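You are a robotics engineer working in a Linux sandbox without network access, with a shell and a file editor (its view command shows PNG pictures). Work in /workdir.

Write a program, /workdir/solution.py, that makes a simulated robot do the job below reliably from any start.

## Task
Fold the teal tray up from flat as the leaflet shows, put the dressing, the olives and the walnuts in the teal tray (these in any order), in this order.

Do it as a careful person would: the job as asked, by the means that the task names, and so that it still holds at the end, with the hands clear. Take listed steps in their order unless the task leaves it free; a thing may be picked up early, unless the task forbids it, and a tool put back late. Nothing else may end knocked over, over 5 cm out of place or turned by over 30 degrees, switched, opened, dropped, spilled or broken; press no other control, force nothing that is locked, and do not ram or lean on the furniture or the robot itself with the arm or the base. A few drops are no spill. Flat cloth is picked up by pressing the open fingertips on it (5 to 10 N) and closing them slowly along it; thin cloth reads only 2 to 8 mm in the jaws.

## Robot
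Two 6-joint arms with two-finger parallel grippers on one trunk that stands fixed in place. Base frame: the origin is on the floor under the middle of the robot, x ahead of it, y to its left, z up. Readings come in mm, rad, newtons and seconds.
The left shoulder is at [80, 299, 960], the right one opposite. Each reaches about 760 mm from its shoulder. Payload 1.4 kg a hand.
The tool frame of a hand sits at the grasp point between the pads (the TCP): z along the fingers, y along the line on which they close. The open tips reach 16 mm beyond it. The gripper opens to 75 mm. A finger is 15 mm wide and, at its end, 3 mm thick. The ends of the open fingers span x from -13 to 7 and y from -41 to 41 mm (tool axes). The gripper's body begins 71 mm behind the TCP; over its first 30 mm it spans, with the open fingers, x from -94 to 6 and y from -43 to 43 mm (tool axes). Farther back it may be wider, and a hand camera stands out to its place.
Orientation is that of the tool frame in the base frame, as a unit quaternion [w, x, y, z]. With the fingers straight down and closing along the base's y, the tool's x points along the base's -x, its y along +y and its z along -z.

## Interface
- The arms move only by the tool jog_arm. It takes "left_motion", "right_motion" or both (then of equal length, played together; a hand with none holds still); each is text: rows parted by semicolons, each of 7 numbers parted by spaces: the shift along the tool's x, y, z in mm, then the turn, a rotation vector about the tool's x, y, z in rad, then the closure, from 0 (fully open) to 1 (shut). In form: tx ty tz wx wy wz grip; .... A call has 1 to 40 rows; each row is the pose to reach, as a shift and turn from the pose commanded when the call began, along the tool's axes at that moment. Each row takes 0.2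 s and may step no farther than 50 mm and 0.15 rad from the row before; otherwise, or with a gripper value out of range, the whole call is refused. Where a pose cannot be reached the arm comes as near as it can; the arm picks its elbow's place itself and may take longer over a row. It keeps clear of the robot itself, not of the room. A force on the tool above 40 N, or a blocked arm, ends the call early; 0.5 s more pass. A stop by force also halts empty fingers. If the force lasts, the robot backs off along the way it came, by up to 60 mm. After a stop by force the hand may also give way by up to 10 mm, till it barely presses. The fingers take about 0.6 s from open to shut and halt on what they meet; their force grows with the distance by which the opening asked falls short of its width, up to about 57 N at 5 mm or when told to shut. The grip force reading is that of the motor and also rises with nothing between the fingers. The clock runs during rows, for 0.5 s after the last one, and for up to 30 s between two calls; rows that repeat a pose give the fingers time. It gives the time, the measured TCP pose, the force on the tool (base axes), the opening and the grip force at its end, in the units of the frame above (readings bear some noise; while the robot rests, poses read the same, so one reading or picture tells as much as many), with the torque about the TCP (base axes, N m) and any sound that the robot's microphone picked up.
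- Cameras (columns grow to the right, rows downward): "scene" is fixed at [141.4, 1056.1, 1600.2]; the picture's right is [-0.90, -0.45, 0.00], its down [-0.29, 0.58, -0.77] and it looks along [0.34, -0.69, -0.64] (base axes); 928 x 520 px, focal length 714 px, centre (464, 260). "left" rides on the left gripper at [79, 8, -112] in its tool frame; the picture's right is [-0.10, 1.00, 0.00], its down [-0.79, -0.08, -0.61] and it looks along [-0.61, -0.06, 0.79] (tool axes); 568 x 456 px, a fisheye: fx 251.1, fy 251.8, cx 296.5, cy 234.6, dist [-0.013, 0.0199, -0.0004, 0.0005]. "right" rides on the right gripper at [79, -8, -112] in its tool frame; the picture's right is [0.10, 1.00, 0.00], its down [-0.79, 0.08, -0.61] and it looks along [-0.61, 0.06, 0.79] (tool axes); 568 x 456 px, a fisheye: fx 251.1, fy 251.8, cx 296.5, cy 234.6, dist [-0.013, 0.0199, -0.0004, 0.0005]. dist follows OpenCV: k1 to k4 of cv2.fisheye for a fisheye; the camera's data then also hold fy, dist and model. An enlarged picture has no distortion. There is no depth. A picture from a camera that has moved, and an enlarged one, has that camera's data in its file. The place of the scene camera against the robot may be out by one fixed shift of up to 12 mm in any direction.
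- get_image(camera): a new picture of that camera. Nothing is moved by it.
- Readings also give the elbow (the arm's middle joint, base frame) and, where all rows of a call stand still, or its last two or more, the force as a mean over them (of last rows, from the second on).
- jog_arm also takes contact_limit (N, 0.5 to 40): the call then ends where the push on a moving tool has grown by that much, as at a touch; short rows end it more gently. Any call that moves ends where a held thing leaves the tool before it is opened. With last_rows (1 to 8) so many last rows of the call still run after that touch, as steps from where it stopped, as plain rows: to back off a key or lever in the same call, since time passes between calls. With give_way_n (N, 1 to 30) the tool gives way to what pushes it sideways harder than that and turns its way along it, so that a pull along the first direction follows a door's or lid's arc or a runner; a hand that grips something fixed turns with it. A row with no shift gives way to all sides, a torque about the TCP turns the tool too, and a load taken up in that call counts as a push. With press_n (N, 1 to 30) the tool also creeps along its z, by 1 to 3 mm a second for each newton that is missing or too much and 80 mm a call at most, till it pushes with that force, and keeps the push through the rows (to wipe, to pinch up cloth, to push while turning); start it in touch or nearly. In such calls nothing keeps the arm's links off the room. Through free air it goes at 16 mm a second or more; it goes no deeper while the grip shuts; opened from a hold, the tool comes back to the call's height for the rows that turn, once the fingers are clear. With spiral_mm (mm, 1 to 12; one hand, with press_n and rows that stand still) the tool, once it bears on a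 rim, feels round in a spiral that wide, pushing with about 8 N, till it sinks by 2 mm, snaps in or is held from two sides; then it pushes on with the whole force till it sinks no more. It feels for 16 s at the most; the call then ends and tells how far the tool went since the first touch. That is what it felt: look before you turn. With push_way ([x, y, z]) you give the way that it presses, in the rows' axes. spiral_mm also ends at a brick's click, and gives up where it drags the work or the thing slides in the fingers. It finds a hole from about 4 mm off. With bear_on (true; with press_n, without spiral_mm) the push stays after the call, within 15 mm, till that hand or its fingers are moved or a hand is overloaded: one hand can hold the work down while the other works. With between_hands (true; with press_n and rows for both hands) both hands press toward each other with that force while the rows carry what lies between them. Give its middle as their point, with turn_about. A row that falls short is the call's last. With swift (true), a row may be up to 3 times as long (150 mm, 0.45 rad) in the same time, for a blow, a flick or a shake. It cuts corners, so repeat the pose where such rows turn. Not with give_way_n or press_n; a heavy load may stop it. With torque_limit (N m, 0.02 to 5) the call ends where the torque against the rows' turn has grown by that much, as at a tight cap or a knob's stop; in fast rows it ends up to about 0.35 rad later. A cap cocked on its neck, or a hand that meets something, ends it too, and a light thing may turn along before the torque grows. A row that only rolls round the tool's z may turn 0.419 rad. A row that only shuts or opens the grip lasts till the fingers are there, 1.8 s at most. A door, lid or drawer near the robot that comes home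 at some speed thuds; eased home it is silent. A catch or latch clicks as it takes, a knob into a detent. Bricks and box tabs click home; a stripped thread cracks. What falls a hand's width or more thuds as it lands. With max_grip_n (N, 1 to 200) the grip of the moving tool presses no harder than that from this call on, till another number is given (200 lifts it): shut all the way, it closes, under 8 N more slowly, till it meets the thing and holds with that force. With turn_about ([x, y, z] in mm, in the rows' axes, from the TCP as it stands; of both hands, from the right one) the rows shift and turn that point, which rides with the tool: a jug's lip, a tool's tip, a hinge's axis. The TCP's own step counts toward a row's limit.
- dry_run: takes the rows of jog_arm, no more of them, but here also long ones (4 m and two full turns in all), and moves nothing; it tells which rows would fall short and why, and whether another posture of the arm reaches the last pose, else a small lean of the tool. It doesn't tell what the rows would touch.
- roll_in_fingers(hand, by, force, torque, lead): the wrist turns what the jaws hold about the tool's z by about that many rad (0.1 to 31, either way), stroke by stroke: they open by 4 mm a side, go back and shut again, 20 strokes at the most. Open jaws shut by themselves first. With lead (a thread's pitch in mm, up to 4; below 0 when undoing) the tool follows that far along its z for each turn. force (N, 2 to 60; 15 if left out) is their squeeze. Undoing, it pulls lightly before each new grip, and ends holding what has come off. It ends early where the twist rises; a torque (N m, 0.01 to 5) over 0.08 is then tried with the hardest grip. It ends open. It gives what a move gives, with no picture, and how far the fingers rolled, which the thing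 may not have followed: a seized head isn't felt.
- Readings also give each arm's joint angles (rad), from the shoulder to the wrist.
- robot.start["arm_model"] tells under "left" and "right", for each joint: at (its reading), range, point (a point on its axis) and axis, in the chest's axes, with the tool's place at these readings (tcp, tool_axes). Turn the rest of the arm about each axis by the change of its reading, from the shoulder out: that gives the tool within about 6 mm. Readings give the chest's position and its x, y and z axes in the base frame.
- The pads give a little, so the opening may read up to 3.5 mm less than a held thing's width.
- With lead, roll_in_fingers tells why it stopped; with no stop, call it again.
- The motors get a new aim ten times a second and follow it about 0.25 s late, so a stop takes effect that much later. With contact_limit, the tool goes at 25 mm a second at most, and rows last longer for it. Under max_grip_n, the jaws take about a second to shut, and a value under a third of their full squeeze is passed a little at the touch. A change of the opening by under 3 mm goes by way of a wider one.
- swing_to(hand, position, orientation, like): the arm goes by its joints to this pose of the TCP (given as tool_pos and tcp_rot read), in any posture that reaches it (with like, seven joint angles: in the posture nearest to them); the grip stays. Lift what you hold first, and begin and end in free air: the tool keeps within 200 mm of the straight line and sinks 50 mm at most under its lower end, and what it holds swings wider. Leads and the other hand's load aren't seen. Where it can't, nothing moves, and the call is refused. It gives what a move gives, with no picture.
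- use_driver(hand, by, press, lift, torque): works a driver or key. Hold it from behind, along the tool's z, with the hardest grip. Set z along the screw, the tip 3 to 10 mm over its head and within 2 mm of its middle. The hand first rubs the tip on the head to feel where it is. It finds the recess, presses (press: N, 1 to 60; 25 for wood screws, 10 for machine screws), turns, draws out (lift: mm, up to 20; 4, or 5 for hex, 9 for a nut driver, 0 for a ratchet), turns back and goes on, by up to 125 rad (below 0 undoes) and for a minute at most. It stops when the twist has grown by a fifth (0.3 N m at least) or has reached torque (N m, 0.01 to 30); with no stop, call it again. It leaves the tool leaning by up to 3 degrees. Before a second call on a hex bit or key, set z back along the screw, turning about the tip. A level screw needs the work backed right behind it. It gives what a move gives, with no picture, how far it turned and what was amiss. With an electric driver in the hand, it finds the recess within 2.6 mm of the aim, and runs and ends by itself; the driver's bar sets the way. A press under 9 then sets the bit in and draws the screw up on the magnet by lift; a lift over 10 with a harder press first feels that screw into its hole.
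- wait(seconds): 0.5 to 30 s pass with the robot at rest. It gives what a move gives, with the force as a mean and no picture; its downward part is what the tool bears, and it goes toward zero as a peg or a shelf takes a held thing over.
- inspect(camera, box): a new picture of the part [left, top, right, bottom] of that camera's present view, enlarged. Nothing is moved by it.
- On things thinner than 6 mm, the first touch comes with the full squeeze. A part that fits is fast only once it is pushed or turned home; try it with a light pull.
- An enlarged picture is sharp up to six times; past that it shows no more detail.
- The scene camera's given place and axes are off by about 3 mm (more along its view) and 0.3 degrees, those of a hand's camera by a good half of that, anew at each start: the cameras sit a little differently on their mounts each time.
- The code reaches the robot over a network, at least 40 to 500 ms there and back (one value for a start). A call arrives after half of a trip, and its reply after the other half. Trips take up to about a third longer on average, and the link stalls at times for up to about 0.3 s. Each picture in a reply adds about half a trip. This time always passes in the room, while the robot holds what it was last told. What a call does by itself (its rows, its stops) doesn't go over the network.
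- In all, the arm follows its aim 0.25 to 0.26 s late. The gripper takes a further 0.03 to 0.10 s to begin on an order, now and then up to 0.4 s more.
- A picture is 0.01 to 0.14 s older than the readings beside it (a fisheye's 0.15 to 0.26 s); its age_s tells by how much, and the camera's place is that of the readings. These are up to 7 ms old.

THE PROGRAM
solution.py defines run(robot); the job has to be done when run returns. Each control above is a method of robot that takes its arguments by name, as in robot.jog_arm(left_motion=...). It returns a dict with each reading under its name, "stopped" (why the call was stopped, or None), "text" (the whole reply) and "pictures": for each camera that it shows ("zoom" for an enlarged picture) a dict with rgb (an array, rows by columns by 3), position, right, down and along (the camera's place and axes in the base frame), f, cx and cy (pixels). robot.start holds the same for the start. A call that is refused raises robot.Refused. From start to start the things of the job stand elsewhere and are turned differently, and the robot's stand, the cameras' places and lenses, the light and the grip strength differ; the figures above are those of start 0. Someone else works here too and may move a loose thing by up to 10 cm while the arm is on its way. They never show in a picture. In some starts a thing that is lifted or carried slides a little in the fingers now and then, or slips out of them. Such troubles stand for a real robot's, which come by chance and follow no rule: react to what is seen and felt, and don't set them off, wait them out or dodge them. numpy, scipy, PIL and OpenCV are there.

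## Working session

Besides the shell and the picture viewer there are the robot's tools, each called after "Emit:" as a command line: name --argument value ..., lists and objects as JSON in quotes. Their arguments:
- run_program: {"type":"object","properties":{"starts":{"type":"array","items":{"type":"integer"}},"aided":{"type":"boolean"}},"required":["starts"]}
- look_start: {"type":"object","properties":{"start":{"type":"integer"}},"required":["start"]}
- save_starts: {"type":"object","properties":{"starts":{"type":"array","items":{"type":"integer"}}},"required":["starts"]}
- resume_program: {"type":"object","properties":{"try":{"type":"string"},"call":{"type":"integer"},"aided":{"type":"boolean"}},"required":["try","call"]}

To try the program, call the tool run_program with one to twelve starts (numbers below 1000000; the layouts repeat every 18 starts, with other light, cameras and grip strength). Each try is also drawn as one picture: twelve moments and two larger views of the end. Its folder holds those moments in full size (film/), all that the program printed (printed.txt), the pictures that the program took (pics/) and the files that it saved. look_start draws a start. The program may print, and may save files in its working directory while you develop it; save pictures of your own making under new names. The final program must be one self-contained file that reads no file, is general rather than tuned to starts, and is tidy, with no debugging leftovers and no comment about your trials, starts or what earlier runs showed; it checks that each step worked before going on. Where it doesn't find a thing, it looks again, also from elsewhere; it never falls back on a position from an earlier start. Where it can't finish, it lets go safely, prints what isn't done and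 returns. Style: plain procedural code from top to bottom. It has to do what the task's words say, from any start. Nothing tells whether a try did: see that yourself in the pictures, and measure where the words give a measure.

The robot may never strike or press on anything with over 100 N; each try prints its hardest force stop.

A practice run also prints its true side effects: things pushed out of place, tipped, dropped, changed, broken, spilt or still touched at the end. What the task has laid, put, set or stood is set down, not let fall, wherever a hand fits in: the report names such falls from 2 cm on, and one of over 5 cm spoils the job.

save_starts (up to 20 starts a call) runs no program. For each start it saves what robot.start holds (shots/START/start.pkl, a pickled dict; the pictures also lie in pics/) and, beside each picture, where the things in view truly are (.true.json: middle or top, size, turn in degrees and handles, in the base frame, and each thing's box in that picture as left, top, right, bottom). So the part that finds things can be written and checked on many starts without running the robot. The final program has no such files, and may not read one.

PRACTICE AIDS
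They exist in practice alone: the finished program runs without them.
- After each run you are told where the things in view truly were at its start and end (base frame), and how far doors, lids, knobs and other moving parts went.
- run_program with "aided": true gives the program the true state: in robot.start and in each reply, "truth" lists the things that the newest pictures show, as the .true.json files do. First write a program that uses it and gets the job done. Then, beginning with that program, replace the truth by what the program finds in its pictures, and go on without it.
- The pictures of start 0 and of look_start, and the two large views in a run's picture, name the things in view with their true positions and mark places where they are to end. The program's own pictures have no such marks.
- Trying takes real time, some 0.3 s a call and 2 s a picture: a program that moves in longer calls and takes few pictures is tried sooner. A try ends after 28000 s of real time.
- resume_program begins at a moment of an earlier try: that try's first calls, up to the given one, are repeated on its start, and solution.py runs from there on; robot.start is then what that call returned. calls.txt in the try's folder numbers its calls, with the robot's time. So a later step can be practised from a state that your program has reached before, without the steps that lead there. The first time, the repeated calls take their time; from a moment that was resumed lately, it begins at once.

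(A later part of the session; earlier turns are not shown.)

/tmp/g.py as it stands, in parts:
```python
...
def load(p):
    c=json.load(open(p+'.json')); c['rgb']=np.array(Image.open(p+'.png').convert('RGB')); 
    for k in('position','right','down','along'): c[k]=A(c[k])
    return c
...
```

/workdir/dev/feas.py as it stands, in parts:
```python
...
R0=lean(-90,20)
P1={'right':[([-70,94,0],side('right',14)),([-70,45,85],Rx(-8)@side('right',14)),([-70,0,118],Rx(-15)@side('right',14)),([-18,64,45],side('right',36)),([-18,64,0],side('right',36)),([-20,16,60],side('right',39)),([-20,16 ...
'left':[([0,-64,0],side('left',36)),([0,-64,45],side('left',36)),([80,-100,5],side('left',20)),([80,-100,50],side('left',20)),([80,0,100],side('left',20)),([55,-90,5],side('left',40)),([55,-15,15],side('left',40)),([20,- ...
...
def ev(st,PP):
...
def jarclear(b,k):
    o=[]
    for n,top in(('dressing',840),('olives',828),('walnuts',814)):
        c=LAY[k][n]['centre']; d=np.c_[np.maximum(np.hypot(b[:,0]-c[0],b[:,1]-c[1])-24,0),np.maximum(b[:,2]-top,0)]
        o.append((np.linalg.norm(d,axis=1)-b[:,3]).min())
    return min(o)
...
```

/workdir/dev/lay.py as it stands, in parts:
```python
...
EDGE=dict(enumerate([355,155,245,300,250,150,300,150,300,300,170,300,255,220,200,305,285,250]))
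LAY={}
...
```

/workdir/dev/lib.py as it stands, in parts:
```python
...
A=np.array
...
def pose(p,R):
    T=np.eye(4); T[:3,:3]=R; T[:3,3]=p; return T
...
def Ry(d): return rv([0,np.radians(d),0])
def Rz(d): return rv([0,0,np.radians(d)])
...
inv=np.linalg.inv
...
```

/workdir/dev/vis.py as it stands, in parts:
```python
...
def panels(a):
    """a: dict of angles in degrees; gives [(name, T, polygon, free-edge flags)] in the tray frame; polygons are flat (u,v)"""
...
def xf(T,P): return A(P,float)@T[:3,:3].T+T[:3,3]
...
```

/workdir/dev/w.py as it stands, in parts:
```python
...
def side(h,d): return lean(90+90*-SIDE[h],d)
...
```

```bash
cd /workdir/dev; cat col.py feas.py lay.py; cat ortho.py | head -40; ls ../shots/0 ../shots/0/pics; cat ../shots/0/pics/000_scene.true.json | head -c 2500
```

```text
from scipy.spatial import cKDTree
def capsule(p,q,r,d=12):
    p=A(p,float);q=A(q,float);n=max(2,int(np.linalg.norm(q-p)/d)+1)
    return np.c_[np.linspace(p,q,n),np.full(n,r)]
def handballs(gap=0):
    b=[]
    for s in(1,-1):
        for z,x0,t in[(15,-9,2.4),(8,-14,3.5),(0,-22,5),(-15,-36,8),(-30,-50,13),(-45,-70,20),(-60,-92,26)]:
            b.append(capsule([5.5-t/2,s*(gap/2+t/2),z],[x0+t/2,s*(gap/2+t/2),z],t/2,max(3,t/2)))
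    for y in np.linspace(-35,35,6): b.append(capsule([-84,y,-81],[-5,y,-81],12.5))
    b+=[capsule([-44,0,-110],[-44,0,-170],31),capsule([-10,0,-115],[80,0,-128],8,8),[[88,0,-121,23]]]
    return np.concatenate(b)
def balls(h,q,gap=0):
    T,P,X=S.arm[h].fk(q); b=handballs(gap); b=np.c_[xf(T,b[:,:3]),b[:,3]]
    X=X*(1 if h=='left' else -1)
    return np.concatenate([b,capsule(P[4]+X[4]*8,P[4]+X[4]*28,36),capsule(P[4]+X[4]*10,P[3],33),capsule(P[3]-X[3]*12,P[3]+X[3]*12,36),capsule(P[3],P[2]+unit(np.cross(X[2],P[3]-P[2]))*50,34),capsule(P[2],P[1],45)])
def clearance(a,b):
    return (np.linalg.norm(a[:,None,:3]-b[None,:,:3],axis=2)-a[:,None,3]-b[None,:,3]).min()
def solve(h,T):
    arm=S.arm[h]; p=xf(T,[-44,0,-166]); a=-np.arctan2(p[1]-arm.pt[0][1],p[0]-60)
    best=None
    for r in(0,1.5,-1.5):
        q,e=arm.ik(T,[a,0.6,1.5,0.8,1.57,r])
        if best is None or e<best[1]: best=q,e
        if e<0.1: break
    q,e=best
    return q,e,np.minimum(q-arm.rng[:,0],arm.rng[:,1]-q).min()

def brief(h,r):
    q,e,m=r; return 'X' if e>0.5 else 'el%.2f j5 %.2f j6 %.2f j7 %.2f'%(q[2],q[3],q[4],q[5])
def check(TL,TR,gl=0,gr=0):
    a=solve('left',TL); b=solve('right',TR); bl=balls('left',a[0],gl); br=balls('right',b[0],gr)
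    return 'L[%s] R[%s] clear %.0f'%(brief('left',a),brief('right',b),clearance(bl,br))
for f in('lib','vis','st','w','col'): exec(open(f+'.py').read())
from lay import LAY,EDGE
S.arm={h:Arm(MODEL[h]) for h in SIDE}
R0=lean(-90,20)
P1={'right':[([-70,94,0],side('right',14)),([-70,45,85],Rx(-8)@side('right',14)),([-70,0,118],Rx(-15)@side('right',14)),([-18,64,45],side('right',36)),([-18,64,0],side('right',36)),([-20,16,60],side('right',39)),([-20,16,0],side('right',39)),([-55,90,3],Rx(-20)@side('right',40)),([-55,15,15],Rx(-20)@side('right',40))],
'left':[([0,-64,0],side('left',36)),([0,-64,45],side('left',36)),([80,-100,5],side('left',20)),([80,-100,50],side('left',20)),([80,0,100],side('left',20)),([55,-90,5],side('left',40)),([55,-15,15],side('left',40)),([20,-16,0],side('left',39))]}
P2={'right':[([-30,-47,12],side('right',32)),([-30,-47,62],side('right',32)),([-30,47,12],side('right',32)),([-135,-72,55],R0),([-135,72,10],R0),([-72,-28,10],R0),([-190,0,32],Ry(-22)@R0),([-100,0,11],R0),([-100,0,90],R0)],
'left':[([30,-47,12],side('left',32)),([30,47,12],side('left',32)),([135,-72,55],R0),([135,72,10],R0),([190,0,32],Ry(22)@R0),([100,0,11],R0)]}
def ev(st,PP):
    B=pose([st[0],st[1],740],Rz(st[2])); el=9; m=9; bl=[]; worst=None
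    for h,L in PP.items():
        for i,(p,R) in enumerate(L):
            q,e,mm=solve(h,B@tip(p,R,OFF)); v=q[2] if e<0.5 else -e/100
            if v<el: el=v; worst=h[0]+str(i)
            m=min(m,mm); bl.append(balls(h,q))
    b=np.concatenate(bl)
    d=np.maximum(np.abs(b[:,[0,2]]-[0,895])-[130,25],0); plat=(np.linalg.norm(d,axis=1)-b[:,3])[b[:,0]>110].min()
    return el,worst,m,plat,b
def jarclear(b,k):
    o=[]
    for n,top in(('dressing',840),('olives',828),('walnuts',814)):
        c=LAY[k][n]['centre']; d=np.c_[np.maximum(np.hypot(b[:,0]-c[0],b[:,1]-c[1])-24,0),np.maximum(b[:,2]-top,0)]
        o.append((np.linalg.norm(d,axis=1)-b[:,3]).min())
    return min(o)
if __name__=='__main__':
  for nm,PP in(('P1',P1),('P2',P2)):
    for xc in(320,360,410,465):
        for yc in(100,150,200,250):
            print(nm,xc,yc,' | '.join('%3d: %5.2f %s m%.2f pl%3.0f'%(y,*ev((xc,yc,y),PP)[:4]) for y in(70,85,100)))
import json,glob,numpy as np
EDGE=dict(enumerate([355,155,245,300,250,150,300,150,300,300,170,300,255,220,200,305,285,250]))
LAY={}
for k in range(18):
    d={}
    for f in glob.glob('/workdir/shots/%d/pics/*.true.json'%k):
        for t in json.load(open(f))['things']: d[t['name']]=t
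    LAY[k]=d
if __name__=='__main__':
  for k,d in LAY.items():
    g=lambda n:'(%d,%d)'%tuple(d[n]['centre'][:2]) if n in d else '-'
    y=lambda n:'%d'%(d[n]['yaw']%180) if n in d else ''
    print(k,EDGE[k],'tray',g('teal tray'),y('teal tray'),'| D',g('dressing'),'O',g('olives'),'W',g('walnuts'),'| board',g('prep board'),y('prep board'),'| leaf',g('tray leaflet'),y('tray leaflet'))
exec(open('lib.py').read()); exec(open('vis.py').read())
import glob
tiles=[]
for s in range(18):
    st=pickle.load(open(f'../shots/{s}/start.pkl','rb'))
    tru={}
    for f in glob.glob(f'../shots/{s}/pics/*.true.json'):
        d=json.load(open(f))
        for t in (d if isinstance(d,list) else d.get('things',d)): tru[t['name']]=t
    k=3.6
    xs=np.arange(1050,0,-k); ys=np.arange(750,-600,-k)
    X,Y=np.meshgrid(xs,ys,indexing='ij'); P=np.stack([X,Y,np.full_like(X,740)],-1)
    im=None
    for cam in('scene',):
        c=st['pictures'][cam]; q=project(c,P); im=sample(c['rgb'],q)
    im=(255*(im/255.)**0.7).astype(np.uint8)
    px=lambda p:np.int32(np.stack([(750-A(p)[...,1])/k,(1050-A(p)[...,0])/k],-1))
    t=tru['teal tray']; B=pose([*t['centre'][:2],740],Rz(t['yaw']))
    for nm,T,poly,_ in panels({}): cv2.polylines(im,[px(xf(B,np.c_[poly,np.zeros(len(poly))]))],True,(255,255,0))
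    for n in('dressing','olives','walnuts'):
        if n in tru: cv2.circle(im,tuple(px(tru[n]['centre'])),int(24/k),(255,0,0))
    for n in('prep board','tray leaflet'):
        if n in tru:
            t=tru[n]; T=pose(t['centre'],Rz(t['yaw'])); a,b=A(t['size'][:2])/2
            cv2.polylines(im,[px(xf(T,[[a,b,0],[a,-b,0],[-a,-b,0],[-a,b,0]]))],True,(0,0,255))
    for y in(300,-300): cv2.circle(im,tuple(px([60,y])),4,(0,255,0),-1)
    for x in(200,400,600): cv2.line(im,tuple(px([x,20])),tuple(px([x,-20])),(255,255,255))
    cv2.putText(im,str(s),(5,20),0,0.7,(255,255,255),2)
    tiles.append(im)
    print(s,tru['teal tray']['centre'][:2],tru['teal tray']['yaw']%180,[(tru[n]['centre'][:2],tru[n]['yaw'],tru[n]['size']) for n in('tray leaflet','prep board') if n in tru])
tiles+=[tiles[0]*0]*2
cv2.imwrite('/tmp/m.png',np.vstack([np.hstack(tiles[i:i+5]) for i in range(0,20,5)])[...,::-1])
../shots/0:
pics
start.pkl

../shots/0/pics:
000_left.json
000_left.png
000_left.true.json
000_right.json
000_right.png
000_right.true.json
000_scene.json
000_scene.png
000_scene.true.json
{"time_s": 0.0, "things": [{"name": "teal tray", "centre": [541.0, 275.0, 741.0], "size": [211.0, 92.0, 2.0], "yaw": -98.0, "tilt": 0, "foot_top_z": [740.0, 742.0], "box": [397, 267, 512, 361]}, {"name": "dressing", "centre": [450.0, -109.0, 796.0], "size": [48.0, 48.0, 88.0], "yaw": 48.0, "tilt": 0, "foot_top_z": [752.0, 840.0], "box": [583, 158, 599, 187]}, {"name": "teal tray inside", "top": [545.0, 275.0, 742.0], "size": [172.0, 66.0], "yaw": -98.0}, {"name": "olives", "centre": [528.0, -95.0, 790.0], "size": [48.0, 48.0, 76.0], "yaw": 56.0, "tilt": 0, "foot_top_z": [752.0, 828.0]}, {"name": "walnuts", "centre": [607.0, -81.0, 783.0], "size": [48.0, 48.0, 62.0], "yaw": 64.0, "tilt": 0, "foot_top_z":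 [752.0, 814.0], "box": [494, 158, 518, 195]}, {"name": "teal tray front wall", "centre": [475.0, 285.0, 741.0], "moves": "turns", "axis": [0.14, 0.99, 0.0], "pivot": [496.0, 282.0, 741.0], "now": -0.0, "shut_open": [90.0, 0.0], "box": [443, 287, 532, 371]}, {"name": "teal tray right front ear", "centre": [460.0, 163.0, 741.0], "handles": [[462.0, 148.0, 741.0]], "moves": "turns", "axis": [-0.99, 0.14, 0.0], "pivot": [460.0, 182.0, 741.0], "now": 0.0, "shut_open": [90.0, 0.0], "box": [513, 275, 535, 295]}, {"name": "teal tray left front ear", "centre": [494.0, 406.0, 741.0], "handles": [[499.0, 420.0, 741.0]], "moves": "turns", "axis": [0.99, -0.14, 0.0], "pivot": [489.0, 387.0, 741.0], "now": 0.0, "shut_open": [90.0, 0.0], "box": [430, 360, 464, 384]}, {"name": "teal tray right outer wall", "centre": [524.0, 150.0, 741.0], "moves": "turns", "axis": [-0.99, 0.14, 0.0], "pivot": [527.0, 171.0, 741.0], "now": 0.0, "shut_open": [90.0, 0.0], "box": [469, 255, 524, 286]}, {"name": "teal tray right wall top", "centre": [521.0, 127.0, 741.0], "moves": "turns", "axis": [-0.99, 0.14, 0.0], "pivot": [521.0, 129.0, 741.0], "now": -0.0, "shut_open": [90.0, 0.0], "box": [483, 254, 524, 272]}, {"name": "teal tray right inner wall", "centre": [518.0, 104.0, 741.0], "handles": [[516.0, 91.0, 741.0]], "moves": "turns", "axis": [-0.99, 0.14, 0.0], "pivot": [520.0, 124.0, 741.0], "now": -0.0, "shut_open": [90.0, 0.0], "box": [484, 243, 534, 271]}, {"name": "teal tray left outer wall", "centre": [559.0, 401.0, 741.0], "moves": "turns", "axis": [0.99, -0.14, 0.0], "pivot": [556.0, 380.0, 741.0], "now": 0.0, "shut_open": [90.0, 0.0], "box": [380, 337, 442, 378]}, {"name": "teal tray left wall top", "centre": [562.0, 424.0, 741.0], "moves": "turns", "axis": [0.99, -0.14, 0.0], "pi
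```

View /workdir/start0/pics/000_scene.png

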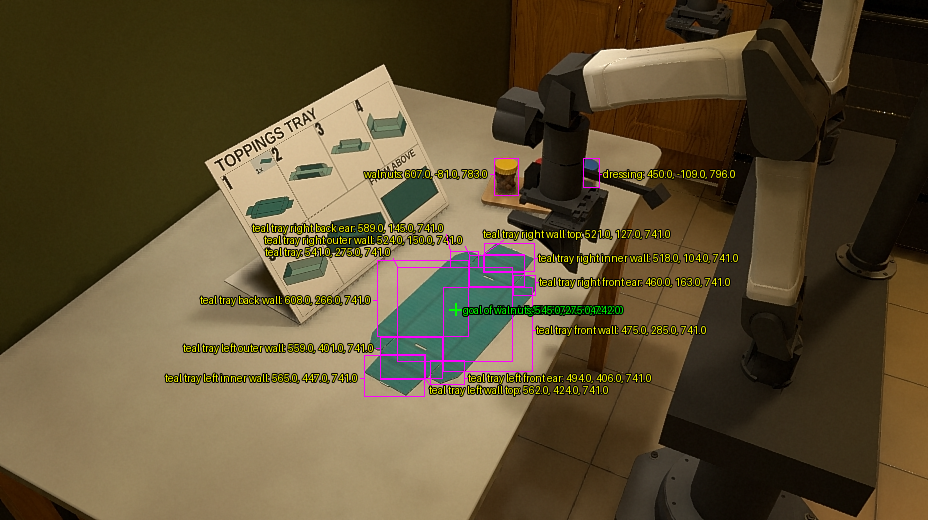

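```bash
cd /workdir/dev; cat > feas2.py <<'E'
exec(open('feas.py').read().split("if __name__")[0])
P2L={'right':[([-30,-47,12],side('right',32)),([-30,-47,62],side('right',32)),([-30,47,12],side('right',32))],'left':[([135,-72,55],R0),([135,72,10],R0),([190,0,32],Ry(22)@R0),([100,0,11],R0)]}
flat=np.concatenate([np.linspace(A(p[2],float)[i],A(p[2],float)[(i+1)%len(p[2])],6) for p in panels({}) for i in range(len(p[2]))])
def boxd(P,t):
    T=pose(t['centre'],Rz(t['yaw'])); Q=xf(inv(T),P)[:,:2]; return np.linalg.norm(np.maximum(np.abs(Q)-A(t['size'][:2])/2,0),axis=1).min()
res={}
for xc in range(300,500,20):
  for yc in range(60,280,20):
    for y in(70,80,90,100,110):
        res[xc,yc,y]=[ev((xc,yc,y),PP) for PP in(P1,P2L)]
pickle.dump(res,open('/tmp/res.pkl','wb'))
for k in range(18):
    out=[]
    for i in(0,1):
      best=[]
      for st,r in res.items():
        el,w,m,pl,b=r[i]
        if el<0.2 or m<0.02 or pl<5: continue
        B=pose([st[0],st[1],740],Rz(st[2]))
        if st[0]<EDGE[k]+(105 if i==0 else 55): continue
        F=xf(B,np.c_[flat,0*flat[:,0]])
        bd=boxd(F,LAY[k]['prep board']); ld=boxd(F,LAY[k]['tray leaflet']); jc=jarclear(b,k)
        best.append((min(jc,bd+10,ld,pl+10,el*80,40),st,el,m,pl,jc,bd,ld))
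      best.sort(key=lambda x:(-x[0],-x[2]))
      out.append('n%3d '%sum(x[0]>20 for x in best)+('%3.0f %s el%.2f m%.2f pl%3.0f jar%3.0f bd%3.0f lf%3.0f'%best[0] if best else '-'))
    print(k,EDGE[k],' || '.join(out))
E
time python3 feas2.py
```

```text
Traceback (most recent call last):
  File "/workdir/dev/feas2.py", line 22, in <module>
    bd=boxd(F,LAY[k]['prep board']); ld=boxd(F,LAY[k]['tray leaflet']); jc=jarclear(b,k)
              ~~~~~~^^^^^^^^^^^^^^
KeyError: 'prep board'

real	0m47.512s
user	0m47.361s
sys	0m0.268s
```

```bash
cd /workdir/dev; python3 lay.py; python3 - <<'E'
import re
s=open('/workdir/dev/feas2.py').read()
a=s.index('res={}'); b=s.index('for k in range(18)')
s=s[:a]+"""res=pickle.load(open('/tmp/res.pkl','rb'))
for k in range(18):
    if 'prep board' not in LAY[k]:
        d=A(LAY[k]['walnuts']['centre'])-LAY[k]['dressing']['centre']
        LAY[k]['prep board']=dict(centre=LAY[k]['olives']['centre'],yaw=np.degrees(np.arctan2(d[1],d[0])),size=[240,104])
"""+s[b:]
open('/workdir/dev/feas2.py','w').write(s)
E
python3 feas2.py
```

```text
0 355 tray (541,275) 82 | D (450,-109) O (528,-95) W (607,-81) | board -  | leaf - 
1 155 tray (381,89) 130 | D (462,-272) O (385,-248) W (309,-225) | board (385,-248) 73 | leaf - 
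2 245 tray (413,118) 98 | D (659,-130) O (667,-209) W (675,-289) | board -  | leaf - 
3 300 tray (507,178) 58 | D (542,-125) O (464,-145) W (387,-165) | board (464,-145) 105 | leaf - 
4 250 tray (437,168) 117 | D (339,-148) O (419,-155) W (499,-162) | board -  | leaf - 
5 150 tray (330,266) 109 | D (367,-253) O (338,-179) W (309,-104) | board (338,-179) 21 | leaf - 
6 300 tray (499,143) 133 | D (490,-166) O (566,-141) W (642,-115) | board -  | leaf - 
7 150 tray (329,133) 44 | D (361,-265) O (440,-248) W (518,-231) | board -  | leaf - 
8 300 tray (460,258) 71 | D (440,-151) O (512,-186) W (584,-220) | board -  | leaf - 
9 300 tray (440,118) 82 | D (433,-237) O (462,-163) W (491,-88) | board -  | leaf - 
10 170 tray (375,18) 94 | D (318,-372) O (396,-354) W (474,-336) | board -  | leaf - 
11 300 tray (461,333) 79 | D (530,-128) O (451,-142) W (372,-155) | board (451,-142) 100 | leaf - 
12 255 tray (459,199) 102 | D (464,-181) O (385,-170) W (306,-159) | board -  | leaf - 
13 220 tray (405,236) 59 | D (511,-84) O (499,-163) W (487,-242) | board -  | leaf - 
14 200 tray (371,-4) 104 | D (418,-269) O (389,-344) W (360,-418) | board -  | leaf - 
15 305 tray (482,46) 129 | D (743,-198) O (663,-203) W (584,-208) | board -  | leaf - 
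16 285 tray (500,98) 73 | D (398,-209) O (429,-283) W (459,-357) | board (429,-283) 22 | leaf - 
17 250 tray (442,24) 144 | D (527,-262) O (597,-301) W (666,-341) | board -  | leaf - Traceback (most recent call last):
  File "/workdir/dev/feas2.py", line 21, in <module>
    bd=boxd(F,LAY[k]['prep board']); ld=boxd(F,LAY[k]['tray leaflet']); jc=jarclear(b,k)
                                               ~~~~~~^^^^^^^^^^^^^^^^
KeyError: 'tray leaflet'
```

```bash
cd /workdir/dev; python3 - <<'E'
s=open('/workdir/dev/feas2.py').read()
s=s.replace("ld=boxd(F,LAY[k]['tray leaflet'])","ld=EDGE[k]+320-F[:,0].max()").replace("if 'prep board' not in LAY[k]:","if 1:")
open('/workdir/dev/feas2.py','w').write(s)
E
python3 feas2.py
```

```text
0 355 n  0  18 (460, 160, 90) el0.68 m0.38 pl 12 jar 18 bd 14 lf127 || n 11  34 (420, 160, 70) el1.06 m0.78 pl 24 jar 53 bd 31 lf134
1 155 n 59  34 (320, 100, 110) el1.71 m0.41 pl 37 jar 48 bd 83 lf 34 || n 42  34 (320, 60, 70) el1.90 m0.46 pl 31 jar 59 bd 29 lf 34
2 245 n160  40 (360, 60, 100) el1.72 m0.47 pl 42 jar238 bd147 lf100 || n168  40 (320, 60, 70) el1.90 m0.46 pl 31 jar265 bd231 lf124
3 300 n 36  37 (420, 140, 100) el1.12 m0.68 pl 27 jar 38 bd 40 lf 95 || n 91  40 (360, 120, 70) el1.59 m0.57 pl 46 jar 67 bd 48 lf139
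4 250 n 95  40 (360, 160, 100) el1.29 m0.68 pl 35 jar 51 bd 60 lf105 || n 99  40 (320, 140, 70) el1.66 m0.40 pl 31 jar 67 bd 39 lf129
5 150 n 25  31 (300, 240, 110) el0.92 m0.45 pl 21 jar 72 bd 94 lf 49 || n 23  29 (320, 160, 70) el1.57 m0.41 pl 31 jar 38 bd 30 lf 29
6 300 n 50  38 (420, 120, 100) el1.24 m0.71 pl 28 jar 53 bd 45 lf 95 || n131  40 (360, 80, 70) el1.73 m0.59 pl 47 jar113 bd 76 lf139
7 150 n 61  31 (300, 240, 110) el0.92 m0.45 pl 21 jar239 bd258 lf 49 || n 42  29 (320, 60, 70) el1.90 m0.46 pl 31 jar109 bd 89 lf 29
8 300 n 34  35 (420, 140, 100) el1.12 m0.68 pl 27 jar 35 bd 32 lf 95 || n 98  40 (360, 80, 70) el1.73 m0.59 pl 47 jar 61 bd 37 lf139
9 300 n 12  31 (420, 180, 100) el0.81 m0.54 pl 21 jar 41 bd 23 lf 95 || n 75  40 (360, 80, 70) el1.73 m0.59 pl 47 jar 73 bd 41 lf139
10 170 n 98  40 (320, 60, 110) el1.87 m0.40 pl 37 jar155 bd172 lf 49 || n 71  40 (320, 60, 70) el1.90 m0.46 pl 31 jar205 bd184 lf 49
11 300 n 33  35 (420, 140, 90) el1.14 m0.56 pl 25 jar 42 bd 34 lf112 || n 84  40 (360, 120, 70) el1.59 m0.57 pl 46 jar 53 bd 34 lf139
12 255 n112  40 (380, 140, 90) el1.33 m0.57 pl 30 jar 50 bd 58 lf107 || n119  40 (340, 120, 70) el1.67 m0.49 pl 48 jar 55 bd 32 lf114
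13 220 n106  40 (360, 140, 100) el1.40 m0.73 pl 35 jar 99 bd 30 lf 75 || n109  40 (320, 60, 70) el1.90 m0.46 pl 31 jar110 bd 84 lf 99
14 200 n124  40 (320, 60, 110) el1.87 m0.40 pl 37 jar 88 bd 86 lf 79 || n104  40 (320, 60, 70) el1.90 m0.46 pl 31 jar140 bd120 lf 79
15 305 n 76  40 (420, 60, 110) el1.38 m0.72 pl 30 jar 91 bd 54 lf 84 || n159  40 (360, 80, 70) el1.73 m0.59 pl 47 jar216 bd171 lf144
16 285 n 95  40 (400, 100, 100) el1.44 m0.71 pl 30 jar 52 bd 61 lf100 || n174  40 (340, 80, 70) el1.82 m0.51 pl 49 jar 85 bd 80 lf144
17 250 n175  40 (360, 60, 100) el1.72 m0.47 pl 42 jar151 bd112 lf105 || n167  40 (320, 60, 70) el1.90 m0.46 pl 31 jar217 bd196 lf129
```

```bash
cd /workdir; python3 - <<'E'
import pickle,numpy as np,cv2
T=[];R=[]
for s in range(18):
    st=pickle.load(open(f'shots/{s}/start.pkl','rb')); c=st['pictures']['scene']
    print(s,np.round(c['position']),round(c['f']),'L',st['left_tool_pos'],'R',st['right_tool_pos'])
    T.append(cv2.resize(c['rgb'],(464,260),interpolation=cv2.INTER_AREA)); R.append(cv2.resize(st['pictures']['right']['rgb'],(312,250),interpolation=cv2.INTER_AREA))
T+=[T[0]*0]*2
cv2.imwrite('/tmp/a.png',np.vstack([np.hstack(T[i:i+4]) for i in range(0,20,4)])[...,::-1])
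cv2.imwrite('/tmp/b.png',np.vstack([np.hstack(R[i:i+6]) for i in range(0,18,6)])[...,::-1])
print([k for k in st],[k for k in c])
E
```

```text
0 [ 141. 1056. 1600.] 714 L [335.6, 278.5, 952.8] R [295.0, -408.5, 978.7]
1 [-220.  886. 2132.] 714 L [308.3, 130.2, 1011.8] R [244.6, -480.4, 975.8]
2 [  95.  530. 1511.] 634 L [251.6, 105.7, 1014.8] R [258.9, -463.9, 994.8]
3 [ -52.  884. 1589.] 714 L [334.7, 208.7, 976.7] R [313.0, -118.7, 953.1]
4 [-104. 1255. 1885.] 714 L [348.3, 183.9, 953.5] R [350.6, -495.8, 953.1]
5 [ 258.  785. 1371.] 714 L [323.0, 228.2, 982.1] R [271.2, -39.2, 953.0]
6 [ 266.  618. 1516.] 714 L [309.4, 126.1, 953.2] R [270.3, -445.9, 985.1]
7 [-195. -714. 1940.] 714 L [351.3, 179.0, 953.5] R [323.4, -533.1, 952.7]
8 [ 142.  668. 1502.] 714 L [335.3, 208.2, 953.2] R [286.6, -420.9, 990.3]
9 [ 283. 1016. 1698.] 714 L [316.4, 108.8, 953.2] R [266.9, -458.5, 998.6]
10 [-567. 1003. 1730.] 714 L [273.9, -1.2, 953.4] R [202.2, -516.4, 979.8]
11 [ 157. -495. 1607.] 493 L [288.2, 270.6, 1020.2] R [301.1, -389.3, 974.0]
12 [ 227.  635. 1423.] 714 L [340.0, 200.3, 953.4] R [281.7, -433.7, 952.1]
13 [ -18.  711. 1924.] 714 L [293.2, 162.0, 1000.0] R [364.0, -468.6, 952.1]
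14 [-493. -787. 2244.] 714 L [272.4, 28.0, 953.1] R [239.7, -601.7, 953.4]
15 [ 191. -620. 1599.] 488 L [253.5, 100.5, 1022.8] R [306.7, -545.2, 952.3]
16 [ -96.  537. 1824.] 714 L [322.9, 87.7, 953.2] R [360.5, -162.2, 953.5]
17 [  51.  807. 1568.] 714 L [318.4, 102.4, 953.4] R [280.0, -575.5, 954.0]
['stopped', 'text', 'time_s', 'left_tool_pos', 'left_tcp_rot', 'left_wrist_force', 'left_moment', 'left_finger_gap', 'left_gripper_force', 'left_joint angles', 'left_elbow', 'right_tool_pos', 'right_tcp_rot', 'right_wrist_force', 'right_moment', 'right_finger_gap', 'right_gripper_force', 'right_joint angles', 'right_elbow', 'chest position', 'chest axes', 'pictures', 'arm_model'] ['position', 'right', 'down', 'along', 'f', 'cx', 'cy', 'age_s', 'rgb']
```

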